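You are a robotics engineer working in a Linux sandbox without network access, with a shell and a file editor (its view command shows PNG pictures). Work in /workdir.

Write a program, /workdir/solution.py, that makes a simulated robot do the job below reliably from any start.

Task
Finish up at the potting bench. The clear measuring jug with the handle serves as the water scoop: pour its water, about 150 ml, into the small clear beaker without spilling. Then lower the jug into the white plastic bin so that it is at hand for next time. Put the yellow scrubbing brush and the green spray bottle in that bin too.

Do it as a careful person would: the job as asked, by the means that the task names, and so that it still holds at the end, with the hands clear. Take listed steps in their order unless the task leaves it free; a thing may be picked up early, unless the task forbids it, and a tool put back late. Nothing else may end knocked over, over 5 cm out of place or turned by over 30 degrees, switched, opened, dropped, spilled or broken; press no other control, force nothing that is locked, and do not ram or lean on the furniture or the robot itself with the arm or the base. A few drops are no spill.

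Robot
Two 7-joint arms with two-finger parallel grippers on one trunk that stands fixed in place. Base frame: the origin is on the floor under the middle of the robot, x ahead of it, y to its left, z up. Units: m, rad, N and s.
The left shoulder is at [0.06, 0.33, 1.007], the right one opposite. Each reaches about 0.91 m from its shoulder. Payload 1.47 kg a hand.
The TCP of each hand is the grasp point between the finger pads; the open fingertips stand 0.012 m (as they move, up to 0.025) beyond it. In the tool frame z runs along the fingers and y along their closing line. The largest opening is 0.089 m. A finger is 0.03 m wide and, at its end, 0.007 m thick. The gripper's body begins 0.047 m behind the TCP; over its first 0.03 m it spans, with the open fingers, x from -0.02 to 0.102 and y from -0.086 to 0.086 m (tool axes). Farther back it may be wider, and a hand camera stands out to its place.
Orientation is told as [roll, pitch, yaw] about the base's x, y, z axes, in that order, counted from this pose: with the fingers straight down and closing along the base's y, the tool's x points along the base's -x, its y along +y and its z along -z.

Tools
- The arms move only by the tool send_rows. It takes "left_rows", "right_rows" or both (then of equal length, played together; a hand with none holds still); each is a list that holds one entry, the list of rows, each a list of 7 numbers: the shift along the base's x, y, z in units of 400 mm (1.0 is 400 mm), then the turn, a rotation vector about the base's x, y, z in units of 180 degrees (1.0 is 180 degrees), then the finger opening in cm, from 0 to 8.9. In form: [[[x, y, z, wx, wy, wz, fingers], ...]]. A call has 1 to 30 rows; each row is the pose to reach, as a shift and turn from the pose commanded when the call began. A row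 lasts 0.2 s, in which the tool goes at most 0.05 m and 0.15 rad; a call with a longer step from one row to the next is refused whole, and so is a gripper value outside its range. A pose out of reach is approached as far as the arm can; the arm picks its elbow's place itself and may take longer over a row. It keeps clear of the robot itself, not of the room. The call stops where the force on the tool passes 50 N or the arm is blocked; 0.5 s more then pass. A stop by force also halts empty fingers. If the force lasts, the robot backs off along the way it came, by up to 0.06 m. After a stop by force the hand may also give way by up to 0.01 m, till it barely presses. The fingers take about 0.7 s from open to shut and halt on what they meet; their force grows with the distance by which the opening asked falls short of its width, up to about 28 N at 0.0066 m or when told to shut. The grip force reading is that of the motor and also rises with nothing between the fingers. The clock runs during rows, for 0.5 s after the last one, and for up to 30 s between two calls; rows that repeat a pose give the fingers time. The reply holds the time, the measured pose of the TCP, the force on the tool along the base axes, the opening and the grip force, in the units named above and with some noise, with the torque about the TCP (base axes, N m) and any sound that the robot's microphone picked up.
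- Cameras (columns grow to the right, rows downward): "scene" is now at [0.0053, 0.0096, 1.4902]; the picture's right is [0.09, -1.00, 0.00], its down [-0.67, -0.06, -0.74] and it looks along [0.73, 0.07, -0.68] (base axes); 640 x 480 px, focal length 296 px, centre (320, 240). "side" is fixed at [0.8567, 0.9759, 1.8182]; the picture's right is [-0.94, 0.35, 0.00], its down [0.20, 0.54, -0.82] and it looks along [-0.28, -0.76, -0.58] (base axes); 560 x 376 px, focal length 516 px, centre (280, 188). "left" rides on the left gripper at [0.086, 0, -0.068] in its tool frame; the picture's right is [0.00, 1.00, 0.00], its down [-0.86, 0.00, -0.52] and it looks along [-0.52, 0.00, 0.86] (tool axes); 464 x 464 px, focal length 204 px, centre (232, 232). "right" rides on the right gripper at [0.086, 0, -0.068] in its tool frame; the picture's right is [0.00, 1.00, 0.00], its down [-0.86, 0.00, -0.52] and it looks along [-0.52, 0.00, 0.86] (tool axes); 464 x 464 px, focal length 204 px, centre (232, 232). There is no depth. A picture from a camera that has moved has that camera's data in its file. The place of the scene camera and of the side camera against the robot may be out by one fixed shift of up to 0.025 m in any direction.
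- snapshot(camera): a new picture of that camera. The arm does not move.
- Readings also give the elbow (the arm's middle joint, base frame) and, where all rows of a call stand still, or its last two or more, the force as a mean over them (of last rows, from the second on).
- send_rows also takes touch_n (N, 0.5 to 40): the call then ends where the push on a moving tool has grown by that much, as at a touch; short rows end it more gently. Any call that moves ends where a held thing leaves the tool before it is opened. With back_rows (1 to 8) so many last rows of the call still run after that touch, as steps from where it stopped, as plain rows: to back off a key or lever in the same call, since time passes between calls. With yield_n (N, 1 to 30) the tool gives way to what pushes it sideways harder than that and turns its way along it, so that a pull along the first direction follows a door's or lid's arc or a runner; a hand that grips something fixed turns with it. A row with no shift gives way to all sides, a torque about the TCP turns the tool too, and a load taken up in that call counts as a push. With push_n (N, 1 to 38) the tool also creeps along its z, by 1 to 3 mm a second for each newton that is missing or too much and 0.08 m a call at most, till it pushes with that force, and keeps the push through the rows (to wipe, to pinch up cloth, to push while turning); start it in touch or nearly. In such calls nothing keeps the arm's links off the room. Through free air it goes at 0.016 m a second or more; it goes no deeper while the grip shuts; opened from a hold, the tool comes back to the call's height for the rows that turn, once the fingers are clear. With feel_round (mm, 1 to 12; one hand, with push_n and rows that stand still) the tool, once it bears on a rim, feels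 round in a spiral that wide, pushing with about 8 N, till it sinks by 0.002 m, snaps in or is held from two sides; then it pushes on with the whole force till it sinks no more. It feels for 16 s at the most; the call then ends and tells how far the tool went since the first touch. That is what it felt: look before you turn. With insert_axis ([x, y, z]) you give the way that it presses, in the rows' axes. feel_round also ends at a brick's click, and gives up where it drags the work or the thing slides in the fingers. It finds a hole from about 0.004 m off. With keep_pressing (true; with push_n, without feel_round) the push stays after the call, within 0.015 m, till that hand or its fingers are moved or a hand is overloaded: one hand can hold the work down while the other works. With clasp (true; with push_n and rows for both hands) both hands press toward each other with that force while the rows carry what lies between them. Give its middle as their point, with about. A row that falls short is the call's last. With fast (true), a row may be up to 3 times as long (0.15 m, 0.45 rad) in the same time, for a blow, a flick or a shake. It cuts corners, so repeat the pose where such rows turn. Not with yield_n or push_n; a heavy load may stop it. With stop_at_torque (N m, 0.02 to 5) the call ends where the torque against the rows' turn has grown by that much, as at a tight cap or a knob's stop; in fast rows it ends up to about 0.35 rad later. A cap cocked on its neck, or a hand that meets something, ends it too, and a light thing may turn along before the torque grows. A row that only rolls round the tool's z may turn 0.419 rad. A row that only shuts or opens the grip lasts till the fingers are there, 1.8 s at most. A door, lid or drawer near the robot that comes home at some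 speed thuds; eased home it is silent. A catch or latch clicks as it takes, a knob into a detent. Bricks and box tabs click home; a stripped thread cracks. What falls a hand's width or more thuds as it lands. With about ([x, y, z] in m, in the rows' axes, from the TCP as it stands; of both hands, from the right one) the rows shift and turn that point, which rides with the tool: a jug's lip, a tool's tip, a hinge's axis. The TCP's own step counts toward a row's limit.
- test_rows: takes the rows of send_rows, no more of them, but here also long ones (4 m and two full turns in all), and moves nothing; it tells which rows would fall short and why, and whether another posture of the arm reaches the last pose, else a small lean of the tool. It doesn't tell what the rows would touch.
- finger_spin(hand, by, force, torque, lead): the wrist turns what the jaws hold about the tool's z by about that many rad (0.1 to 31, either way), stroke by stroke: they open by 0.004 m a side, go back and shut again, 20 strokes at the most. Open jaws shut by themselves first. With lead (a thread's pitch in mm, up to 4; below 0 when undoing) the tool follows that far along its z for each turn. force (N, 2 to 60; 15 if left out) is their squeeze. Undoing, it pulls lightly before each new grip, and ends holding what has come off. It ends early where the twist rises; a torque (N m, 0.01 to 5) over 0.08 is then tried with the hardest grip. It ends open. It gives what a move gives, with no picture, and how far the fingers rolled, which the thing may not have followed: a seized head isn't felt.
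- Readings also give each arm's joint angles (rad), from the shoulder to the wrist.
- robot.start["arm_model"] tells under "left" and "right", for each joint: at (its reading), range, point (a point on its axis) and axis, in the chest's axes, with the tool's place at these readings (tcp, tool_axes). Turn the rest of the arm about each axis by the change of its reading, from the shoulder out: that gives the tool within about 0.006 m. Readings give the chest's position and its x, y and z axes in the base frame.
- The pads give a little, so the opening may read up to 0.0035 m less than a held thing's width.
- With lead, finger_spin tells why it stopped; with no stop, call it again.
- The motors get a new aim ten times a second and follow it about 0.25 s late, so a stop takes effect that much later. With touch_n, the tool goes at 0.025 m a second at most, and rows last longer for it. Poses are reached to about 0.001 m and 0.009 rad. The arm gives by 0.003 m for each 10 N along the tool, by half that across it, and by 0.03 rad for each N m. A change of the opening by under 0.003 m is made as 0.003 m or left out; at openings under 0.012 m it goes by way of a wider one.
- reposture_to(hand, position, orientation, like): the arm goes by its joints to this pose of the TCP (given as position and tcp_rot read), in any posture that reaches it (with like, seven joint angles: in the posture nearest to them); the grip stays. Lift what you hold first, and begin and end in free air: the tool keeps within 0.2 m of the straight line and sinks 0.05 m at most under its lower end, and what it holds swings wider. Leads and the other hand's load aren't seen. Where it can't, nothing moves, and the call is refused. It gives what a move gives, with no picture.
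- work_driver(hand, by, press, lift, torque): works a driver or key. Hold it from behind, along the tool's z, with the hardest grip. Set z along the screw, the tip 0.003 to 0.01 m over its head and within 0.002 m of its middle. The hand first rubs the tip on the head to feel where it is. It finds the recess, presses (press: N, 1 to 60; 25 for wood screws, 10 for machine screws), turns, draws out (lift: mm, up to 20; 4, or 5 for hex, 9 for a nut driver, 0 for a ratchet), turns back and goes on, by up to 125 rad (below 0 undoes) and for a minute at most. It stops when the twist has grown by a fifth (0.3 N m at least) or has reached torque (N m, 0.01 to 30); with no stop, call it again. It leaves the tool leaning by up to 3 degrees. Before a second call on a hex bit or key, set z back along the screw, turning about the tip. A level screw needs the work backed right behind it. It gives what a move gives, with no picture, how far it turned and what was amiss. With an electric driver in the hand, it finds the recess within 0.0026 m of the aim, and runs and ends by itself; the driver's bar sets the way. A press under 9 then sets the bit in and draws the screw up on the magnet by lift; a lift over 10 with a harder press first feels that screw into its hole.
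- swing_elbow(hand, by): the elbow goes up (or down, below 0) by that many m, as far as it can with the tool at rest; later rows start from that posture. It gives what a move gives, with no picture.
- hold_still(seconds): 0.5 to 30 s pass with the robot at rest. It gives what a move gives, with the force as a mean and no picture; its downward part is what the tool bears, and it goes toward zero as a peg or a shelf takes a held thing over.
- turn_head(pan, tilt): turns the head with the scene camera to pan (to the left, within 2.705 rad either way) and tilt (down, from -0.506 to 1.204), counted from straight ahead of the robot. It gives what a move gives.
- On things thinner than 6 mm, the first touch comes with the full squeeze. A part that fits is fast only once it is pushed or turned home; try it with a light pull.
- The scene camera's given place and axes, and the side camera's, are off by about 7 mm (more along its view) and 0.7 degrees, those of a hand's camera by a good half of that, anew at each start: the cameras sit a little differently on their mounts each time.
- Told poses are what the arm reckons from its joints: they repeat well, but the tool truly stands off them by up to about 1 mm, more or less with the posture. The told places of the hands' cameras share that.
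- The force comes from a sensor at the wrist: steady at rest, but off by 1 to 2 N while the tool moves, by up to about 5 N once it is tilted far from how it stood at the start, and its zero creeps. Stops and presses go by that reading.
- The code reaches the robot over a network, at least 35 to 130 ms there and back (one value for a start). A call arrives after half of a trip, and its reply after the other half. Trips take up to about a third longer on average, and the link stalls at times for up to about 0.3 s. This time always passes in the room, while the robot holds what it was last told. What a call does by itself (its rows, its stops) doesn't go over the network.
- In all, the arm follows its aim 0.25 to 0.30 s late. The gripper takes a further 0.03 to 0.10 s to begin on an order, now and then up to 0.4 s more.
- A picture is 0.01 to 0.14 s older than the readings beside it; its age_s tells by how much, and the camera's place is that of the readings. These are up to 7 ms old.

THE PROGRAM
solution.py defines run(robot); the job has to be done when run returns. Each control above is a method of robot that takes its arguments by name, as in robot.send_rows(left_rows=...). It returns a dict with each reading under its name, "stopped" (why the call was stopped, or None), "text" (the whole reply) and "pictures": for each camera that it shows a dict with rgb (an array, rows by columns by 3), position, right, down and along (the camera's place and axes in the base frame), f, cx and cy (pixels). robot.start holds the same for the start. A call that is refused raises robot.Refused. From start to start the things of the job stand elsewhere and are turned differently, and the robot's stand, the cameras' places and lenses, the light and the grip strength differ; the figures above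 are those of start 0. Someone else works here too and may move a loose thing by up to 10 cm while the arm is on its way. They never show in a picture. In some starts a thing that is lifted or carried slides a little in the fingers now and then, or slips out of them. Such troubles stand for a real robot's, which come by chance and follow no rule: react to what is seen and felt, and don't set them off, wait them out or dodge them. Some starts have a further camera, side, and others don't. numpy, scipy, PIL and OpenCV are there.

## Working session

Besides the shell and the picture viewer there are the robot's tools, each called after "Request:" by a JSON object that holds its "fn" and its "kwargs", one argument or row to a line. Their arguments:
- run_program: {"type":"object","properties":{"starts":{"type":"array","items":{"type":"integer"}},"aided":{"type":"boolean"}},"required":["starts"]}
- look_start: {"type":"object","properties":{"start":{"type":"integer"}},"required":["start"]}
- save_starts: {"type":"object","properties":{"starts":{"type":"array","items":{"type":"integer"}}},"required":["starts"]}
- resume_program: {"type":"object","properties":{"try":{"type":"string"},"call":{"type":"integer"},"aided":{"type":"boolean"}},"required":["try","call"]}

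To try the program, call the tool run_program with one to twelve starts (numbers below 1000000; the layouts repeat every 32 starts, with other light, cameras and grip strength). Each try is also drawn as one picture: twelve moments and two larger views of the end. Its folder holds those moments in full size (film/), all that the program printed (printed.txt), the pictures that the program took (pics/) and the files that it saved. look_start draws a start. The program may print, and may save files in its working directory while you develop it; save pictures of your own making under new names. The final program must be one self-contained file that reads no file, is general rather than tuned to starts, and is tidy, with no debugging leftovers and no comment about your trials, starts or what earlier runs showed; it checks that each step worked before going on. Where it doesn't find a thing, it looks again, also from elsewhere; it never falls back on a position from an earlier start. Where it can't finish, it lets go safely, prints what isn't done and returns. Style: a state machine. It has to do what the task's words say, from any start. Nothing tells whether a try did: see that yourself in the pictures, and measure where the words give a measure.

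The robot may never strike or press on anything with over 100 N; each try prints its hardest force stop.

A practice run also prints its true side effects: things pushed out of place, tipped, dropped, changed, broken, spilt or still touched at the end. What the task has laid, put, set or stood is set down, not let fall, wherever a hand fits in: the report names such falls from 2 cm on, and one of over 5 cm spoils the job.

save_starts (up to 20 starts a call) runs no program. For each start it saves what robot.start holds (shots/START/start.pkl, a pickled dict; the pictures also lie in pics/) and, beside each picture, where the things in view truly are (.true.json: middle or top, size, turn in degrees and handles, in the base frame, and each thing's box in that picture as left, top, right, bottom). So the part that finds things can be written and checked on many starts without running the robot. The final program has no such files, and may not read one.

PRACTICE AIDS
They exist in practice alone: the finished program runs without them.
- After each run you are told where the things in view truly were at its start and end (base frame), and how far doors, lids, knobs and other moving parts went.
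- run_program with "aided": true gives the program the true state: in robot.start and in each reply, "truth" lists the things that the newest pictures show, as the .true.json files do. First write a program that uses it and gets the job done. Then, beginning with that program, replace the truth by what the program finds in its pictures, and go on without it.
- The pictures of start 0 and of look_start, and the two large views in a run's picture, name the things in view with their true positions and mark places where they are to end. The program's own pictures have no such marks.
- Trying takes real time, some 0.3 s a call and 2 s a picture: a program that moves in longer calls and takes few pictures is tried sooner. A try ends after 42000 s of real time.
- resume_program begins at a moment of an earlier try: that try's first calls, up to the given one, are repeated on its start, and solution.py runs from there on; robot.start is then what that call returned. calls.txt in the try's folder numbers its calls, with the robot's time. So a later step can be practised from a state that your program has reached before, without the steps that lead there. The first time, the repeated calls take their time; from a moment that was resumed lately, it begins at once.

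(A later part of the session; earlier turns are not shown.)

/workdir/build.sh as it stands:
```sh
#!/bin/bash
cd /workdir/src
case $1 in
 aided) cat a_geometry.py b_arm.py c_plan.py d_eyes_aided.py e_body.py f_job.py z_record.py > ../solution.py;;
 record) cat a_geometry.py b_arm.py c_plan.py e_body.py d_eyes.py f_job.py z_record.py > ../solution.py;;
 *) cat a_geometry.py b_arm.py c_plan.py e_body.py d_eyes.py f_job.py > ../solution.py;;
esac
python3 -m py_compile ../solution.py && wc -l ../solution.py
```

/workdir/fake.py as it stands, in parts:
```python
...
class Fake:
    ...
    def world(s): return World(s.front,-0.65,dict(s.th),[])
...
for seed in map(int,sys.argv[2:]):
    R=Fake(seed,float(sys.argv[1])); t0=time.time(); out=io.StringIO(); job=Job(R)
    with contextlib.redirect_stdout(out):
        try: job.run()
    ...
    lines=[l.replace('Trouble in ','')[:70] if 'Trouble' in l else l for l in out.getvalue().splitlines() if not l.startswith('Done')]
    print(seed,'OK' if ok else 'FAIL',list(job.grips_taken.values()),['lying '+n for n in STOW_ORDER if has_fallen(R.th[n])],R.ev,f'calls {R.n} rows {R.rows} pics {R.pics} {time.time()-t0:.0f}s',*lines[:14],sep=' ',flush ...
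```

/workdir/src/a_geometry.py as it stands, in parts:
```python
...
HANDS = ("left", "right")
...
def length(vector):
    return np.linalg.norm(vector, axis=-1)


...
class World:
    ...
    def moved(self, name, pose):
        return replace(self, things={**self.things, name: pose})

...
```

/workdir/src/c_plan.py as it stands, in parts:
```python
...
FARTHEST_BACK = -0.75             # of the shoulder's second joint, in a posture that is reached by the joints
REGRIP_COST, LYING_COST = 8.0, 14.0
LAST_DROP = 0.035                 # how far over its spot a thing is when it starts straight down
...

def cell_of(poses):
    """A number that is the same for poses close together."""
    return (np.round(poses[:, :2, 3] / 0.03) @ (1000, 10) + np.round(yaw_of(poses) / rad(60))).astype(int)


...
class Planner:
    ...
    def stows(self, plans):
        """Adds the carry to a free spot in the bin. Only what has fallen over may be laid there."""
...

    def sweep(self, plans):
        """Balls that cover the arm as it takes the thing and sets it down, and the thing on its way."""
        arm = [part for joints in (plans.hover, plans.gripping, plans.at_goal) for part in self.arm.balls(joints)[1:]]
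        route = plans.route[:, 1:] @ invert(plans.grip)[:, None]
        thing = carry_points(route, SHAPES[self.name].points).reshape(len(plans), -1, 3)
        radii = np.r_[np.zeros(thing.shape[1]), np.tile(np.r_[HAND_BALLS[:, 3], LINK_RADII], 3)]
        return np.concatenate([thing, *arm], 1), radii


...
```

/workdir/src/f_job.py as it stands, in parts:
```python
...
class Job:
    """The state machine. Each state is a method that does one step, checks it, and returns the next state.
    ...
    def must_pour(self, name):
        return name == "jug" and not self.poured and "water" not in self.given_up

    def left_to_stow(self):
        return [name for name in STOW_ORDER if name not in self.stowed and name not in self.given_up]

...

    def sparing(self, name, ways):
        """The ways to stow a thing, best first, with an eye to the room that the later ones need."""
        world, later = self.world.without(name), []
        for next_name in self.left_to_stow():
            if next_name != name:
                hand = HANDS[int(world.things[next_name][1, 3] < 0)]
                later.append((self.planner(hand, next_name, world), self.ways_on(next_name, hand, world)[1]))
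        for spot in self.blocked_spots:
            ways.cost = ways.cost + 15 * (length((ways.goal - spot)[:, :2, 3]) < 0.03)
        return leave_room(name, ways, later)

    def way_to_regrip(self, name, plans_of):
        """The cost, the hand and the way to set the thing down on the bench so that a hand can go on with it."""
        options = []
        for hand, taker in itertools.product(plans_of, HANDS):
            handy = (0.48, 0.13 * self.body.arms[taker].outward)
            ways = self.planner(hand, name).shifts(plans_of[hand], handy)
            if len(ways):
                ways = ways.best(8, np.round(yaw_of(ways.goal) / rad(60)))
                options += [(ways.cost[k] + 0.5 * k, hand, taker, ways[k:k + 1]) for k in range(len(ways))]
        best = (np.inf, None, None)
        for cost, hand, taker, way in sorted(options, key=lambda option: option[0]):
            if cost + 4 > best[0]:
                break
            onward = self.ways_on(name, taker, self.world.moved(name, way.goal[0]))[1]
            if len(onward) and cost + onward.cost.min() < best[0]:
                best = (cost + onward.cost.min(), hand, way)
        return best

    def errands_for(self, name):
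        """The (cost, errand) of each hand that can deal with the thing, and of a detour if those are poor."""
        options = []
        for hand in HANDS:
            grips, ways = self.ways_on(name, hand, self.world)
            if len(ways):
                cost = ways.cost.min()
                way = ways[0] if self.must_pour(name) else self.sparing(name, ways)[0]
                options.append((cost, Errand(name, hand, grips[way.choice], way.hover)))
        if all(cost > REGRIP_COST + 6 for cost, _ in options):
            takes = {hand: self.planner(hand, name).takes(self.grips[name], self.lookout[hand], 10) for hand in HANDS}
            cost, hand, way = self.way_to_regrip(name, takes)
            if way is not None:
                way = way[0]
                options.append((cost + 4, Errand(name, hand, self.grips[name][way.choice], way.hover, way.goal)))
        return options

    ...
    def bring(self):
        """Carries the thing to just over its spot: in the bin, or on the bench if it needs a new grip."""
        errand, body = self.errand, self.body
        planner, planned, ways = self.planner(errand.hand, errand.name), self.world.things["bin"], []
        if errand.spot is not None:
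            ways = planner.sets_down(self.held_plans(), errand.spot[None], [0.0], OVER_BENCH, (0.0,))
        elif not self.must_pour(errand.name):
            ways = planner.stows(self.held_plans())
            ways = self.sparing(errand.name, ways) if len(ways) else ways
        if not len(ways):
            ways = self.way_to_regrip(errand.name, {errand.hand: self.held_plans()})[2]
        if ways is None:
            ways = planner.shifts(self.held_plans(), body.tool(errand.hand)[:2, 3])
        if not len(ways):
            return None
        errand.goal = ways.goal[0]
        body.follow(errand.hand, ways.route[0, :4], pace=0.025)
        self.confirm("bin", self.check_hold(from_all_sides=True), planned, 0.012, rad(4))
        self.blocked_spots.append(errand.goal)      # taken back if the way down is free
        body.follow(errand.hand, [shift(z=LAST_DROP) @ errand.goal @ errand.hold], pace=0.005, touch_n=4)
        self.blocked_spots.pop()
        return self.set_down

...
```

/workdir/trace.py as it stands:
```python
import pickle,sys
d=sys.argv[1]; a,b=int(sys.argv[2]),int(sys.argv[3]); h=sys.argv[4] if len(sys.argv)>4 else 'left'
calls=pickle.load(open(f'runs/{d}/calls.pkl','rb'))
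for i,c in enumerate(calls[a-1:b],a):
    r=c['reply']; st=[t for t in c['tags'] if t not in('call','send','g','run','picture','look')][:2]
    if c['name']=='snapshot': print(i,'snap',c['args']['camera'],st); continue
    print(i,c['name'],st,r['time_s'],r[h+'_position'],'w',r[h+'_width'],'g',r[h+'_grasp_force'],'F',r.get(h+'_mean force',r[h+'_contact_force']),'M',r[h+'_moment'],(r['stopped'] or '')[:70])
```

```bash
cd /workdir && mkdir -p old/v3 && cp src/*.py old/v3/ && python3 - <<'EOF'
p='src/c_plan.py'; s=open(p).read()
s=s[:s.index('\n    def sweep(self, plans):')]+'\n\n'
s=s.replace('''def cell_of(poses):
    """A number that is the same for poses close together."""
    return (np.round(poses[:, :2, 3] / 0.03) @ (1000, 10)''','''def cell_of(poses, size=0.03):
    """A number that is the same for poses close together."""
    return (np.round(poses[:, :2, 3] / size) @ (1000, 10)''')
open(p,'w').write(s)
p='src/f_job.py'; s=open(p).read()
old=s[s.index('    def sparing(self'):s.index('    def way_to_regrip')]
new='''    def sparing(self, name, ways, world, count=12):
        """The cost and the way to stow a thing that is the cheapest together with stowing the later ones."""
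        later = self.left_to_stow()[self.left_to_stow().index(name) + 1:]
        for spot in self.blocked_spots:
            ways.cost = ways.cost + 15 * (length((ways.goal - spot)[:, :2, 3]) < 0.03)
        ways, best = ways.best(count, cell_of(ways.goal, 0.04)), (np.inf, None)
        for k, cost in enumerate(ways.cost):
            if cost + USUAL_COST * len(later) < best[0]:
                cost += self.cost_to_stow(later[0], world.moved(name, ways.goal[k])) if later else 0
                best = min(best, (cost, ways[k:k + 1]), key=lambda option: option[0])
        return best

    def cost_to_stow(self, name, world):
        """Of this thing, with the hand on its side, and of those after it."""
        hand = HANDS[int(world.things[name][1, 3] < 0)]
        planner = self.planner(hand, name, world)
        takes = planner.takes(self.grips[name], self.lookout[hand], 8)
        ways = planner.stows(takes)
        if len(ways):
            return self.sparing(name, ways, world, 3)[0]
        return 30.0 if len(takes) else 60.0

'''
s=s.replace(old,new)
s=s.replace("way = ways[0] if self.must_pour(name) else self.sparing(name, ways)[0]","way = (ways if self.must_pour(name) else self.sparing(name, ways, self.world)[1])[0]")
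s=s.replace("ways = self.sparing(errand.name, ways) if len(ways) else ways","ways = self.sparing(errand.name, ways, self.world)[1] if len(ways) else ways")
open(p,'w').write(s)
p='src/c_plan.py'; s=open(p).read()
s=s.replace("REGRIP_COST, LYING_COST = 8.0, 14.0","USUAL_COST, REGRIP_COST, LYING_COST = 4.0, 8.0, 14.0      # of stowing a thing, and what comes on top")
open(p,'w').write(s)
EOF
python3 - <<'EOF'
s=open('/workdir/fake.py').read()
s=s.replace("    R=Fake(seed,float(sys.argv[1])); t0=time.time(); out=io.StringIO(); job=Job(R)\n","""    R=Fake(seed,float(sys.argv[1])); t0=time.time(); out=io.StringIO(); job=Job(R); costs=[]
    def spar(name,ways,world,count=12,f=job.sparing):
        t=time.time(); r=f(name,ways,world,count)
        if count==12 and job.errand: costs.append(f'{r[1].cost[0]:.1f}/{r[0]:.0f}({time.time()-t:.0f}s)')
        return r
    job.sparing=spar
""").replace("R.ev,f'calls","R.ev,*costs,f'calls")
open('/workdir/fake.py','w').write(s)
EOF
./build.sh && export OMP_NUM_THREADS=1 && (timeout 560 python3 fake.py 0 31 $(seq 0 14) > v/f0a.txt & timeout 560 python3 fake.py 0 $(seq 15 30) > v/f0b.txt; wait); cat v/f0a.txt v/f0b.txt
```

```text
1841 ../solution.py
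31 OK [1, 1, 1] [] [] 2.5/14(14s) 3.2/10(9s) 3.4/3(0s) calls 86 rows 508 pics 48 39s
0 OK [1, 1, 1] [] [] 1.3/7(1s) 2.2/5(1s) 1.6/2(0s) calls 88 rows 495 pics 48 11s
1 OK [1, 1, 1] [] [] 1.1/7(1s) 3.3/6(1s) 1.8/2(0s) calls 86 rows 487 pics 48 10s
2 OK [1, 1, 1] [] [] 2.4/8(2s) 1.2/5(1s) 3.0/3(0s) calls 86 rows 479 pics 48 10s
3 OK [1, 1, 1] [] [] 1.3/6(2s) 1.5/4(1s) 1.2/1(0s) calls 85 rows 458 pics 48 11s
4 OK [1, 1, 1] [] [] 2.0/11(5s) 5.1/8(1s) 1.9/2(0s) calls 85 rows 491 pics 48 9s
5 OK [1, 1, 1] [] [] 1.2/8(18s) 1.2/7(12s) 4.8/5(0s) calls 85 rows 494 pics 48 54s
6 OK [1, 1, 1] [] [] 1.9/10(17s) 2.3/8(6s) 1.6/2(0s) calls 86 rows 480 pics 48 43s
7 OK [1, 1, 1] [] [] 1.5/9(18s) 2.0/7(3s) 4.5/4(0s) calls 84 rows 462 pics 48 38s
8 OK [1, 1, 1] [] [] 4.6/11(2s) 2.6/6(1s) 2.5/2(0s) calls 88 rows 510 pics 48 10s
9 OK [1, 1, 1] [] [] 1.2/5(2s) 1.2/3(1s) 1.3/1(0s) calls 85 rows 462 pics 48 14s
10 OK [2, 1, 1] [] [] 1.3/5(3s) 1.7/4(1s) 1.1/1(0s) calls 108 rows 534 pics 59 22s
11 OK [1, 1, 1] [] [] 1.9/9(1s) 3.1/6(1s) 1.7/2(0s) calls 87 rows 473 pics 48 7s
12 OK [1, 1, 1] [] [] 1.8/7(3s) 2.1/5(2s) 1.7/2(0s) calls 88 rows 523 pics 48 20s
13 OK [1, 1, 1] [] [] 1.3/9(13s) 2.0/7(5s) 1.4/1(0s) calls 88 rows 490 pics 48 51s
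14 OK [1, 1, 1] [] [] 1.4/6(2s) 1.2/4(1s) 2.0/2(0s) calls 86 rows 484 pics 48 14s
15 OK [1, 1, 1] [] [] 1.4/8(5s) 1.6/6(7s) 1.1/1(0s) calls 85 rows 492 pics 48 27s
16 OK [1, 1, 1] [] [] 1.8/9(18s) 2.2/7(2s) 1.4/1(0s) calls 85 rows 484 pics 48 29s
17 OK [1, 1, 1] [] [] 1.3/9(11s) 1.9/4(1s) 1.3/1(0s) calls 86 rows 489 pics 48 23s
18 OK [1, 1, 1] [] [] 1.2/9(2s) 3.7/8(1s) 2.7/3(0s) calls 84 rows 471 pics 48 10s
19 OK [1, 1, 1] [] [] 1.2/8(4s) 1.6/7(10s) 1.6/2(0s) calls 88 rows 513 pics 48 46s
20 OK [1, 1, 1] [] [] 1.1/5(3s) 1.1/4(1s) 1.3/1(0s) calls 84 rows 465 pics 48 15s
21 OK [1, 1, 1] [] [] 1.6/9(4s) 4.9/7(2s) 1.3/1(0s) calls 85 rows 494 pics 48 13s
22 OK [1, 1, 1] [] [] 1.5/5(2s) 1.2/4(1s) 1.4/1(0s) calls 85 rows 466 pics 48 11s
23 OK [1, 1, 1] [] [] 2.5/8(4s) 1.2/6(3s) 3.5/4(0s) calls 87 rows 512 pics 48 22s
24 OK [1, 1, 1] [] [] 1.5/7(2s) 3.1/5(1s) 1.2/1(0s) calls 85 rows 493 pics 48 17s
25 OK [1, 1, 1] [] [] 1.1/7(2s) 1.8/6(1s) 1.7/2(0s) calls 87 rows 504 pics 48 13s
26 OK [1, 1, 1] [] [] 3.0/8(5s) 1.5/5(0s) 1.8/2(0s) calls 87 rows 499 pics 48 12s
27 OK [1, 1, 1] [] [] 1.7/7(2s) 1.2/5(1s) 1.7/2(0s) calls 86 rows 484 pics 48 11s
28 OK [1, 1, 1] [] [] 1.2/7(2s) 1.5/5(1s) 3.2/3(0s) calls 87 rows 501 pics 48 13s
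29 OK [1, 1, 1] [] [] 1.1/9(2s) 5.4/7(1s) 1.2/1(0s) calls 84 rows 475 pics 48 13s
30 OK [1, 1, 1] [] [] 1.8/12(43s) 2.0/10(11s) 4.2/4(0s) calls 84 rows 475 pics 48 74s
```

```bash
cd /workdir && sed -i 's/USUAL_COST, REGRIP_COST, LYING_COST = 4.0, 8.0, 14.0/USUAL_COST, REGRIP_COST, LYING_COST = 5.0, 8.0, 14.0/' src/c_plan.py && ./build.sh && export OMP_NUM_THREADS=1 && (timeout 570 python3 fake.py 1 $(seq 100 115) > v/f1a.txt & timeout 570 python3 fake.py 1 $(seq 116 131) > v/f1b.txt; wait); cat v/f1a.txt v/f1b.txt | cut -c1-700
```

```text
1841 ../solution.py
100 OK [1, 1, 1] [] ['move brush'] 2.0/11(1s) 5.1/8(1s) 1.9/2(0s) calls 85 rows 491 pics 48 6s
101 OK [1, 1, 1] [] [] 1.2/11(4s) 3.8/10(6s) 4.8/5(0s) calls 87 rows 494 pics 48 28s
102 OK [1, 1, 1] [] ['slide bottle 0.005'] 1.9/11(2s) 2.7/8(2s) 2.0/2(0s) calls 86 rows 480 pics 48 19s
103 OK [2, 1, 1] [] ['slide jug 0.008', 'SLIP jug in bin', 'slide bottle 0.005'] 1.3/11(6s) 0.9/11(1s) 4.9/9(1s) 3.6/4(0s) calls 110 rows 554 pics 58 22s set_down: the jug is no longer in the fingers.
104 OK [1, 1, 1] [] [] 4.6/11(3s) 2.6/6(1s) 2.5/2(0s) calls 88 rows 510 pics 48 10s
105 OK [1, 1, 1] [] ['slide jug 0.020', 'slide jug 0.008', 'slide bottle 0.005'] 1.2/5(2s) 1.7/4(1s) 1.4/1(0s) calls 85 rows 462 pics 48 14s
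106 OK [2, 1, 1] ['lying jug'] ['slide jug 0.008', 'SLIP jug lying in bin', 'slide bottle 0.008'] 1.4/5(3s) 1.3/4(1s) 1.4/1(0s) calls 104 rows 497 pics 55 23s bring: the left hand was stopped: the held thing left the tool.
107 OK [3, 1, 1] [] ['slide jug 0.020', 'SLIP jug'] 2.0/9(1s) 3.1/6(1s) 1.7/2(0s) calls 136 rows 650 pics 78 14s pour: the jug has slid in the fingers. bring_to_beaker: the left hand was stopped: the held thing left the to
108 OK [1, 1, 1] [] ['slide jug 0.008', 'slide jug 0.008', 'slide brush 0.008'] 3.3/8(3s) 1.9/4(1s) 1.3/1(0s) calls 85 rows 490 pics 48 20s
109 OK [2, 1, 1] [] ['slide jug 0.005', 'SLIP jug in bin', 'slide brush 0.005'] 1.3/9(2s) 2.6/10(3s) 1.9/7(1s) 1.3/1(0s) calls 106 rows 541 pics 55 29s bring: the left hand was stopped: the held thing left the tool.
110 OK [1, 1, 1] [] ['slide jug 0.020'] 1.4/6(2s) 1.2/4(1s) 1.9/2(0s) calls 86 rows 472 pics 48 15s
111 OK [1, 1, 1] [] ['move brush', 'slide jug 0.020'] 1.5/8(3s) 1.6/6(2s) 1.1/1(0s) calls 85 rows 495 pics 48 14s
112 OK [1, 2, 1] ['lying brush'] ['slide jug 0.005', 'SLIP brush lying'] 1.3/11(4s) 3.9/9(1s) 18.3/24(1s) 1.7/2(0s) calls 106 rows 534 pics 55 15s bring: the right hand was stopped: the held thing left the tool.
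113 OK [1, 1, 1] [] ['slide jug 0.008', 'move bin', 'slide bottle 0.008'] 1.1/9(2s) 1.7/7(2s) 1.4/5(1s) 1.8/2(0s) calls 88 rows 522 pics 54 17s bring: the bin has been moved.
114 FAIL [1, 1, 1] ['lying bottle'] ['slide jug 0.005', 'slide jug 0.020', 'SPILL 0.037', 'slide jug 0.005', 'SLIP bottle lying'] 1.1/8(1s) 3.2/6(1s) 1.5/1(0s) calls 82 rows 456 pics 47 10s bring: the left hand was stopped: the held thing left the tool. Not done: the spray bottle is not in the bin (no hand could take it there).
115 OK [2, 1, 1] [] ['move jug', 'SLIP jug'] 1.2/7(2s) 1.6/5(1s) 1.8/2(0s) calls 106 rows 563 pics 55 22s bring_to_beaker: the left hand was stopped: the held thing left the to
116 OK [3, 1, 1] [] ['slide jug 0.020', 'SLIP jug', 'slide brush 0.008', 'move beaker', 'slide bottle 0.005'] 1.1/6(2s) 1.7/5(1s) 1.5/1(0s) calls 134 rows 630 pics 78 29s pour: the jug has slid in the fingers. pour: the left hand was stopped: the held thing left the tool.
117 OK [2, 1, 1] [] ['SLIP jug', 'slide jug 0.008', 'move bottle', 'slide bottle 0.008'] 1.3/10(2s) 5.9/8(2s) 1.2/1(0s) calls 103 rows 546 pics 55 16s bring_to_beaker: the left hand was stopped: the held thing left the to
118 OK [1, 1, 1] [] ['slide bottle 0.020'] 1.5/5(2s) 1.2/4(1s) 1.4/1(0s) calls 85 rows 455 pics 48 11s
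119 OK [1, 1, 1] [] [] 2.5/8(2s) 1.2/6(1s) 3.5/4(0s) calls 87 rows 512 pics 48 15s
120 OK [1, 1, 1] [] [] 1.5/7(2s) 3.1/5(1s) 1.2/1(0s) calls 85 rows 493 pics 48 18s
121 OK [1, 1, 1] ['lying jug'] ['SLIP jug lying in bin'] 1.1/7(2s) 2.6/5(1s) 1.5/1(0s) calls 81 rows 427 pics 47 14s bring: the left hand was stopped: the held thing left the tool.
122 OK [1, 1, 1] [] ['slide jug 0.020', 'slide jug 0.005'] 3.1/12(2s) 1.2/5(1s) 1.9/2(0s) calls 87 rows 492 pics 48 12s
123 OK [2, 1, 1] [] ['SLIP jug', 'move beaker'] 1.7/7(2s) 1.6/7(3s) 1.9/6(1s) 1.7/2(0s) calls 107 rows 542 pics 55 24s bring: the left hand was stopped: the held thing left the tool.
124 OK [2, 1, 1] [] ['SLIP jug lying', 'move brush', 'slide bottle 0.020'] 1.2/7(2s) 2.8/10(3s) 1.6/7(2s) 3.8/4(0s) calls 106 rows 543 pics 55 24s bring: the right hand was stopped: the held thing left the tool.
125 OK [2, 1, 1] [] ['move beaker', 'SLIP jug'] 1.2/9(2s) 5.4/7(1s) 1.0/1(0s) calls 103 rows 532 pics 55 19s bring_to_beaker: the left hand was stopped: the held thing left the to
126 OK [1, 2, 1] ['lying brush'] ['SLIP brush lying'] 1.8/12(44s) 2.0/10(10s) 18.4/26(3s) 4.2/4(0s) calls 103 rows 530 pics 55 88s bring: the right hand was stopped: the held thing left the tool.
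127 OK [1, 1, 1] ['lying jug'] ['SLIP jug lying in bin'] 2.5/14(14s) 2.0/5(1s) 1.6/2(0s) calls 83 rows 465 pics 47 26s bring: the left hand was stopped: the held thing left the tool.
128 OK [2, 1, 1] [] ['SLIP jug', 'slide bottle 0.020', 'slide bottle 0.020'] 1.3/11(2s) 6.5/9(1s) 1.7/2(0s) calls 107 rows 542 pics 55 21s bring_to_beaker: the right hand was stopped: the held thing left the t
129 OK [1, 1, 1] [] ['slide jug 0.008', 'move beaker'] 1.1/7(1s) 2.3/5(1s) 1.8/2(0s) calls 88 rows 482 pics 48 12s
130 OK [1, 2, 1] ['lying brush'] ['move beaker', 'slide jug 0.008', 'slide jug 0.020', 'SPILL 0.037', 'SLIP brush lying in bin', 'slide brush 0.005'] 2.4/8(2s) 1.5/5(1s) 18.6/22(1s) 3.0/3(0s) calls 104 rows 534 pics 55 14s bring: the right hand was stopped: the held thing left the tool.
131 OK [2, 1, 1] [] ['SLIP jug', 'slide jug 0.008', 'move bin'] 1.1/9(1s) 4.1/6(1s) 1.1/1(0s) calls 105 rows 550 pics 55 22s bring_to_beaker: the left hand was stopped: the held thing left the to
```

```bash
cd /workdir && ./build.sh record
```

```text
1866 ../solution.py
```

Request:
{"fn": "run_program", "kwargs": {
  "starts": [0,10],
  "aided": true
}}

```text
start 0: the program ran to its end; ended at 362 s after 212 calls; force stops 0; side effects: none; picture: runs/014_start0/film.png
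truly, at the start (base frame, m): measuring jug middle [0.424, 0.272, 0.972], turned -126.0 degrees; lab beaker middle [0.462, -0.09, 0.947], turned 174.0 degrees; linen basket middle [0.769, -0.006, 0.95], turned 2.0 degrees; bench brush middle [0.671, -0.313, 0.942], turned 8.0 degrees; plant mister middle [0.664, 0.326, 1.012], turned -90.0 degrees; plant mister trigger middle [0.664, 0.357, 1.08], turned to -0.0 degrees (shut 0.0, open 20.0)
truly, at the end (base frame, m): measuring jug middle [0.743, -0.044, 0.976], turned 149.0 degrees; lab beaker middle [0.462, -0.09, 0.947], turned 174.0 degrees; linen basket middle [0.769, -0.006, 0.95], turned 2.0 degrees; bench brush middle [0.737, 0.105, 0.946], turned 31.0 degrees; plant mister middle [0.848, 0.082, 1.016], turned -149.0 degrees
truly, parts that move: plant mister trigger turns from 0 (shut) to 20 (open) degrees: -0 at the start, -0 to -0 on the way, -0 at the end
Trouble in pour: the beaker does not show where it was.
Trouble in pour: the beaker does not show where it was.
Trouble in pour: the beaker does not show where it was.
Trouble in pour: the beaker does not show where it was.
Done: the water is in the beaker; the jug, the brush and the spray bottle are in the bin.

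start 10: the program ran to its end; ended at 292 s after 168 calls; force stops 0; side effects: none; picture: runs/014_start10/film.png
truly, at the start (base frame, m): measuring jug middle [0.577, 0.065, 0.972], turned 12.0 degrees; lab beaker middle [0.446, -0.092, 0.947], turned -57.0 degrees; linen basket middle [0.709, -0.237, 0.95], turned -169.0 degrees; bench brush middle [0.434, -0.398, 0.942], turned 127.0 degrees; plant mister middle [0.763, 0.19, 1.012], turned 139.0 degrees; plant mister trigger middle [0.787, 0.17, 1.08], turned to -0.0 degrees (shut 0.0, open 20.0)
truly, at the end (base frame, m): measuring jug middle [0.641, -0.185, 0.976], turned 104.0 degrees; lab beaker middle [0.446, -0.092, 0.947], turned -57.0 degrees; linen basket middle [0.709, -0.237, 0.95], turned -169.0 degrees; bench brush middle [0.759, -0.319, 0.946], turned -169.0 degrees; plant mister middle [0.742, -0.119, 1.016], turned 132.0 degrees
truly, parts that move: plant mister trigger turns from 0 (shut) to 20 (open) degrees: -0 at the start, -0 to -0 on the way, -0 at the end
Done: the water is in the beaker; the jug, the brush and the spray bottle are in the bin.
```

View /workdir/runs/014_start0/film.png

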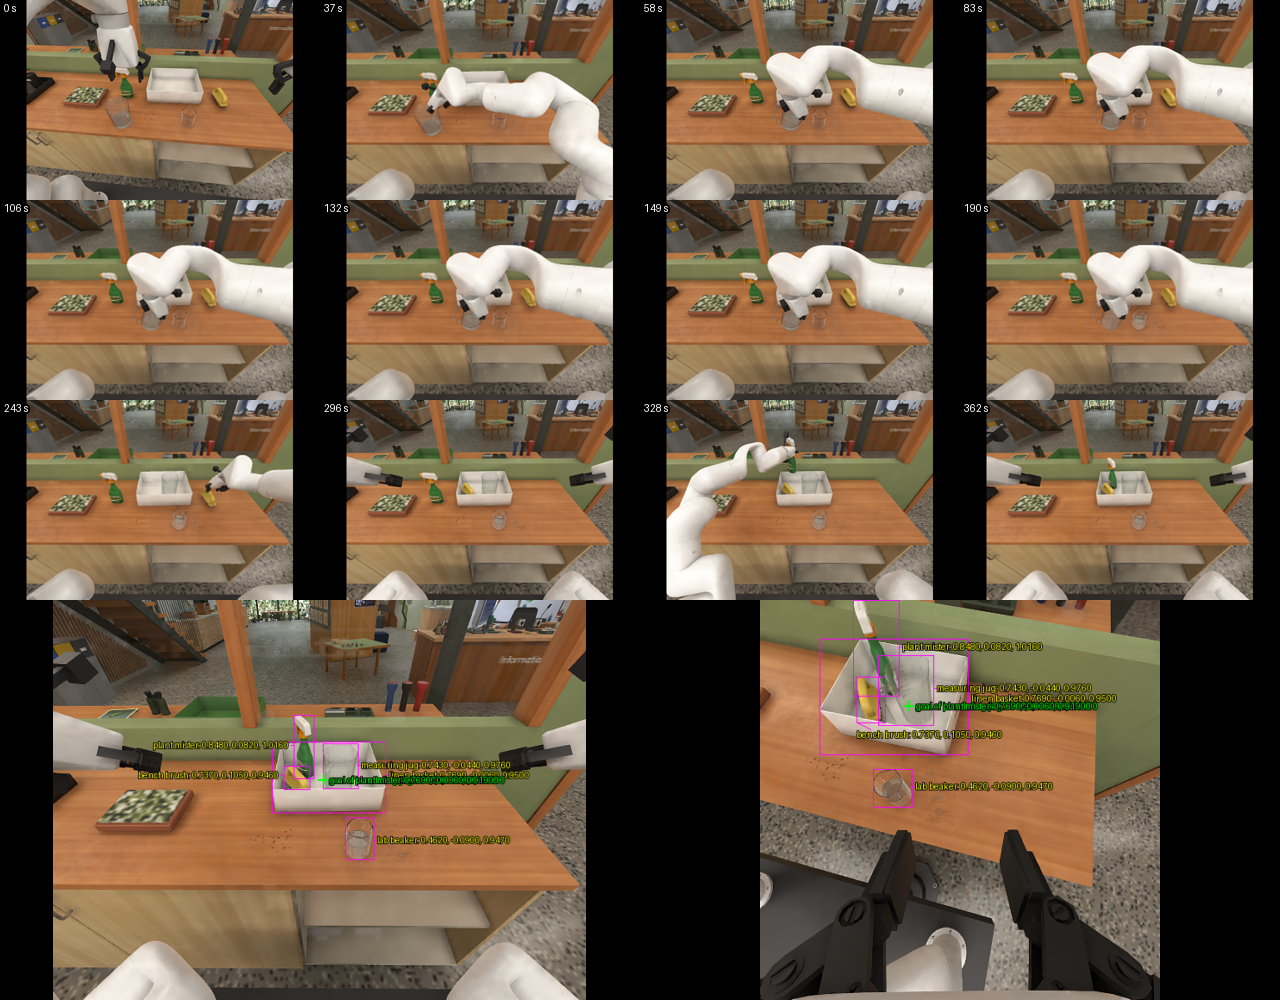

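```bash
cd /workdir && ls runs/014_start0 && python3 trace.py 014_start0 1 130 left | cut -c1-190
```

```text
calls.pkl
calls.txt
film
film.png
log.pkl
pics
printed.txt
solution.py
1 turn_head ['begin', '<module>'] 1.2 [0.3536, 0.1675, 1.2618] w 0.0888 g 0.0 F [0.1, 0.0, 0.0] M [0.01, 0.01, 0.0] 
2 reposture_to ['swing', 'swing_to'] 4.3 [0.3, 0.5801, 1.2803] w 0.0888 g 0.1 F [0.9, -0.1, -0.8] M [-0.04, 0.0, -0.04] 
3 reposture_to ['swing', 'swing_to'] 7.2 [0.3004, 0.5798, 1.2803] w 0.0888 g 0.0 F [1.0, 0.0, -0.7] M [-0.04, 0.02, -0.05] 
4 send_rows ['follow', 'go_to_lookout'] 10.0 [0.3291, 0.3011, 1.2901] w 0.0888 g 0.1 F [0.6, 0.3, -0.6] M [-0.05, 0.0, -0.05] 
5 send_rows ['follow', 'go_to_lookout'] 12.2 [0.3292, 0.3011, 1.29] w 0.0888 g 0.1 F [0.8, -0.1, -0.6] M [-0.02, 0.01, -0.02] 
6 snap left ['survey', '<module>']
7 snap right ['survey', '<module>']
8 snap scene ['survey', '<module>']
9 reposture_to ['swing', 'swing_to'] 25.9 [0.2998, 0.5812, 1.2806] w 0.0888 g 0.1 F [0.5, -0.1, -0.3] M [0.0, 0.02, -0.03] 
10 send_rows ['set_fingers', 'approach'] 27.1 [0.2998, 0.5814, 1.2805] w 0.0888 g 0.1 F [0.61, -0.2, -0.49] M [-0.02, 0.0, -0.03] 
11 hold_still ['set_fingers', 'approach'] 28.2 [0.2998, 0.5814, 1.2805] w 0.0888 g 0.1 F [0.6, -0.2, -0.5] M [0.0, 0.01, -0.02] 
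12 reposture_to ['swing', 'swing_to'] 31.2 [0.2997, 0.5808, 1.2802] w 0.0888 g 0.0 F [0.5, -0.2, -0.7] M [-0.03, -0.02, -0.02] 
13 snap right ['approach', '<module>']
14 send_rows ['follow', 'approach'] 33.0 [0.2999, 0.5804, 1.2804] w 0.0888 g 0.0 F [0.8, 0.0, -0.6] M [-0.04, 0.02, -0.05] 
15 snap right ['approach', '<module>']
16 send_rows ['follow', 'take'] 36.9 [0.3, 0.5804, 1.2804] w 0.0888 g 0.1 F [0.7, 0.3, -0.5] M [-0.06, 0.03, -0.08] 
17 hold_still ['load', 'take'] 38.5 [0.3, 0.5805, 1.2803] w 0.0888 g 0.1 F [0.69, 0.15, -0.47] M [-0.05, 0.01, -0.06] 
18 send_rows ['set_fingers', 'take'] 39.8 [0.3, 0.5804, 1.2804] w 0.0888 g 0.0 F [0.68, 0.15, -0.43] M [-0.05, 0.03, -0.07] 
19 hold_still ['set_fingers', 'take'] 40.9 [0.3, 0.5804, 1.2803] w 0.0888 g 0.1 F [0.7, 0.13, -0.43] M [-0.05, 0.02, -0.06] 
20 snap right ['check_hold', 'take']
21 send_rows ['follow', 'take'] 42.7 [0.3001, 0.5805, 1.2803] w 0.0888 g 0.1 F [0.8, 0.2, -0.4] M [-0.04, 0.04, -0.07] 
22 hold_still ['load', 'take'] 44.3 [0.3001, 0.5805, 1.2803] w 0.0888 g 0.2 F [0.7, 0.17, -0.43] M [-0.04, 0.02, -0.06] 
23 snap right ['check_hold', 'take']
24 send_rows ['follow', 'bring_to_beaker'] 51.1 [0.3001, 0.5805, 1.2803] w 0.0888 g 0.1 F [0.5, 0.1, -0.6] M [-0.04, -0.01, -0.05] 
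25 send_rows ['follow', 'bring_to_beaker'] 55.7 [0.3001, 0.5804, 1.2803] w 0.0888 g 0.0 F [0.6, 0.2, -0.5] M [-0.05, 0.01, -0.06] 
26 hold_still ['load', 'bring_to_beaker'] 57.3 [0.3, 0.5805, 1.2803] w 0.0888 g 0.0 F [0.71, 0.18, -0.52] M [-0.04, 0.02, -0.07] 
27 snap left ['check_hold', 'pour']
28 snap right ['check_hold', 'pour']
29 snap scene ['check_hold', 'pour']
30 send_rows ['follow', 'tip'] 61.5 [0.3, 0.5805, 1.2803] w 0.0888 g 0.0 F [0.5, 0.1, -0.5] M [-0.04, 0.0, -0.04] 
31 snap left ['check_hold', 'pour']
32 snap right ['check_hold', 'pour']
33 snap scene ['check_hold', 'pour']
34 send_rows ['follow', 'tip'] 66.1 [0.3001, 0.5804, 1.2803] w 0.0888 g 0.1 F [0.5, 0.0, -0.5] M [-0.03, 0.0, -0.04] 
35 snap left ['check_hold', 'pour']
36 snap right ['check_hold', 'pour']
37 snap scene ['check_hold', 'pour']
38 hold_still ['recover', '<module>'] 69.4 [0.3, 0.5805, 1.2803] w 0.0888 g 0.0 F [0.44, 0.01, -0.48] M [-0.03, -0.02, -0.02] 
39 send_rows ['follow', 'tip'] 72.1 [0.3, 0.5804, 1.2804] w 0.0888 g 0.1 F [0.6, -0.2, -0.5] M [-0.01, 0.02, -0.01] 
40 hold_still ['load', 'tip_back'] 73.7 [0.3, 0.5805, 1.2803] w 0.0888 g 0.1 F [0.49, -0.04, -0.47] M [-0.02, 0.0, -0.02] 
41 snap left ['check_hold', 'tip_back']
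42 snap right ['check_hold', 'tip_back']
43 snap scene ['check_hold', 'tip_back']
44 send_rows ['follow', 'bring_to_beaker'] 80.5 [0.3001, 0.5804, 1.2803] w 0.0888 g 0.0 F [0.6, 0.1, -0.6] M [-0.04, 0.0, -0.04] 
45 hold_still ['load', 'bring_to_beaker'] 82.1 [0.3001, 0.5805, 1.2803] w 0.0888 g 0.0 F [0.6, 0.08, -0.38] M [-0.03, 0.03, -0.05] 
46 snap left ['check_hold', 'pour']
47 snap right ['check_hold', 'pour']
48 snap scene ['check_hold', 'pour']
49 send_rows ['follow', 'tip'] 86.6 [0.3, 0.5804, 1.2803] w 0.0888 g 0.1 F [0.4, -0.1, -0.4] M [-0.02, 0.01, -0.02] 
50 snap left ['check_hold', 'pour']
51 snap right ['check_hold', 'pour']
52 snap scene ['check_hold', 'pour']
53 send_rows ['follow', 'tip'] 91.9 [0.3001, 0.5804, 1.2804] w 0.0888 g 0.0 F [0.4, -0.1, -0.6] M [-0.03, -0.01, -0.02] 
54 snap left ['check_hold', 'pour']
55 snap right ['check_hold', 'pour']
56 snap scene ['check_hold', 'pour']
57 hold_still ['recover', '<module>'] 95.0 [0.3001, 0.5804, 1.2803] w 0.0888 g 0.0 F [0.44, 0.08, -0.46] M [-0.04, -0.01, -0.03] 
58 send_rows ['follow', 'tip'] 97.6 [0.3, 0.5804, 1.2804] w 0.0888 g 0.2 F [0.8, 0.0, -0.5] M [-0.03, 0.03, -0.06] 
59 hold_still ['load', 'tip_back'] 99.2 [0.3, 0.5805, 1.2803] w 0.0888 g 0.0 F [0.69, 0.15, -0.46] M [-0.02, 0.03, -0.04] 
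60 snap left ['check_hold', 'tip_back']
61 snap right ['check_hold', 'tip_back']
62 snap scene ['check_hold', 'tip_back']
63 send_rows ['follow', 'bring_to_beaker'] 105.8 [0.3001, 0.5804, 1.2803] w 0.0888 g 0.1 F [0.7, 0.0, -0.6] M [-0.04, 0.01, -0.05] 
64 hold_still ['load', 'bring_to_beaker'] 107.6 [0.3001, 0.5804, 1.2803] w 0.0888 g 0.2 F [0.66, 0.04, -0.6] M [-0.04, 0.0, -0.05] 
65 snap left ['check_hold', 'pour']
66 snap right ['check_hold', 'pour']
67 snap scene ['check_hold', 'pour']
68 send_rows ['follow', 'tip'] 111.8 [0.3001, 0.5804, 1.2803] w 0.0888 g 0.1 F [0.5, 0.1, -0.5] M [-0.03, 0.0, -0.04] 
69 snap left ['check_hold', 'pour']
70 snap right ['check_hold', 'pour']
71 snap scene ['check_hold', 'pour']
72 send_rows ['follow', 'tip'] 116.3 [0.3001, 0.5804, 1.2803] w 0.0888 g 0.0 F [0.4, 0.0, -0.4] M [-0.02, 0.0, -0.03] 
73 snap left ['check_hold', 'pour']
74 snap right ['check_hold', 'pour']
75 snap scene ['check_hold', 'pour']
76 hold_still ['recover', '<module>'] 119.4 [0.3001, 0.5805, 1.2803] w 0.0888 g 0.1 F [0.48, 0.04, -0.41] M [-0.03, 0.01, -0.03] 
77 send_rows ['follow', 'tip'] 122.0 [0.3001, 0.5805, 1.2803] w 0.0888 g 0.0 F [0.6, 0.2, -0.6] M [-0.04, 0.01, -0.06] 
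78 hold_still ['load', 'tip_back'] 123.7 [0.3, 0.5805, 1.2803] w 0.0888 g 0.0 F [0.58, 0.09, -0.49] M [-0.04, 0.02, -0.06] 
79 snap left ['check_hold', 'tip_back']
80 snap right ['check_hold', 'tip_back']
81 snap scene ['check_hold', 'tip_back']
82 send_rows ['follow', 'bring_to_beaker'] 130.3 [0.3001, 0.5804, 1.2803] w 0.0888 g 0.1 F [0.6, 0.1, -0.4] M [-0.03, 0.02, -0.05] 
83 hold_still ['load', 'bring_to_beaker'] 132.0 [0.3001, 0.5804, 1.2803] w 0.0888 g 0.0 F [0.55, 0.12, -0.38] M [-0.05, 0.01, -0.05] 
84 snap left ['check_hold', 'pour']
85 snap right ['check_hold', 'pour']
86 snap scene ['check_hold', 'pour']
87 send_rows ['follow', 'tip'] 136.2 [0.3001, 0.5804, 1.2803] w 0.0888 g 0.1 F [0.6, -0.2, -0.2] M [0.0, 0.04, -0.02] 
88 snap left ['check_hold', 'pour']
89 snap right ['check_hold', 'pour']
90 snap scene ['check_hold', 'pour']
91 send_rows ['follow', 'tip'] 140.7 [0.3001, 0.5805, 1.2803] w 0.0888 g 0.1 F [0.7, 0.0, -0.4] M [-0.02, 0.03, -0.05] 
92 snap left ['check_hold', 'pour']
93 snap right ['check_hold', 'pour']
94 snap scene ['check_hold', 'pour']
95 hold_still ['recover', '<module>'] 143.9 [0.3, 0.5805, 1.2803] w 0.0888 g 0.1 F [0.69, 0.06, -0.34] M [-0.03, 0.03, -0.05] 
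96 send_rows ['follow', 'tip'] 146.5 [0.3001, 0.5805, 1.2803] w 0.0888 g 0.0 F [0.6, 0.0, -0.3] M [-0.01, 0.03, -0.04] 
97 hold_still ['load', 'tip_back'] 148.2 [0.3001, 0.5805, 1.2803] w 0.0888 g 0.1 F [0.5, 0.01, -0.38] M [-0.04, 0.01, -0.05] 
98 snap left ['check_hold', 'tip_back']
99 snap right ['check_hold', 'tip_back']
100 snap scene ['check_hold', 'tip_back']
101 send_rows ['follow', 'bring_to_beaker'] 154.8 [0.3001, 0.5804, 1.2803] w 0.0888 g 0.1 F [0.5, 0.0, -0.3] M [-0.02, 0.03, -0.04] 
102 hold_still ['load', 'bring_to_beaker'] 156.4 [0.3001, 0.5805, 1.2803] w 0.0888 g 0.0 F [0.52, -0.02, -0.39] M [-0.02, 0.02, -0.04] 
103 snap left ['check_hold', 'pour']
104 snap right ['check_hold', 'pour']
105 snap scene ['check_hold', 'pour']
106 send_rows ['follow', 'tip'] 160.4 [0.3001, 0.5805, 1.2803] w 0.0888 g 0.0 F [0.5, 0.1, -0.5] M [-0.04, 0.01, -0.04] 
107 snap left ['check_hold', 'pour']
108 snap right ['check_hold', 'pour']
109 snap scene ['check_hold', 'pour']
110 send_rows ['follow', 'tip'] 165.4 [0.3001, 0.5804, 1.2803] w 0.0888 g 0.1 F [0.7, 0.0, -0.4] M [-0.02, 0.03, -0.04] 
111 snap left ['check_hold', 'pour']
112 snap right ['check_hold', 'pour']
113 snap scene ['check_hold', 'pour']
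114 send_rows ['follow', 'tip'] 173.4 [0.3, 0.5805, 1.2803] w 0.0888 g 0.1 F [0.6, 0.0, -0.4] M [-0.01, 0.02, -0.04] 
115 send_rows ['follow', 'tip'] 179.4 [0.3, 0.5804, 1.2804] w 0.0888 g 0.0 F [0.8, 0.1, -0.4] M [-0.03, 0.04, -0.07] 
116 send_rows ['follow', 'tip'] 182.3 [0.3, 0.5805, 1.2803] w 0.0888 g 0.1 F [0.7, 0.0, -0.3] M [-0.02, 0.04, -0.05] 
117 hold_still ['pour', '<module>'] 184.4 [0.3, 0.5804, 1.2803] w 0.0888 g 0.1 F [0.7, -0.02, -0.23] M [-0.01, 0.04, -0.04] 
118 send_rows ['follow', 'tip'] 188.8 [0.3, 0.5804, 1.2804] w 0.0888 g 0.0 F [0.6, 0.1, -0.3] M [-0.02, 0.04, -0.05] 
119 hold_still ['load', 'tip_back'] 190.4 [0.3, 0.5805, 1.2803] w 0.0888 g 0.1 F [0.69, 0.07, -0.37] M [-0.03, 0.03, -0.05] 
120 snap left ['check_hold', 'tip_back']
121 snap right ['check_hold', 'tip_back']
122 snap scene ['check_hold', 'tip_back']
123 send_rows ['follow', 'bring'] 198.7 [0.3001, 0.5805, 1.2804] w 0.0888 g 0.0 F [0.7, 0.0, -0.4] M [-0.02, 0.03, -0.04] 
124 snap left ['check_hold', 'bring']
125 snap right ['check_hold', 'bring']
126 snap scene ['check_hold', 'bring']
127 send_rows ['follow', 'bring'] 205.1 [0.3, 0.5806, 1.2804] w 0.0888 g 0.0 F [0.6, 0.2, -0.3] M [-0.03, 0.03, -0.06] 
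128 hold_still ['load', 'lower_until_borne'] 206.7 [0.3, 0.5806, 1.2804] w 0.0888 g 0.1 F [0.66, 0.11, -0.35] M [-0.03, 0.01, -0.04] 
129 send_rows ['lower_until_borne', 'set_down'] 211.7 [0.2999, 0.5806, 1.2804] w 0.0888 g 0.0 F [0.6, 0.0, -0.4] M [-0.02, 0.03, -0.04] stopped in row 22 (right hand): the force on the tool 
130 send_rows ['lower_until_borne', 'set_down'] 212.5 [0.2999, 0.5806, 1.2804] w 0.0888 g 0.1 F [0.5, 0.1, -0.3] M [-0.02, 0.02, -0.04] 
```

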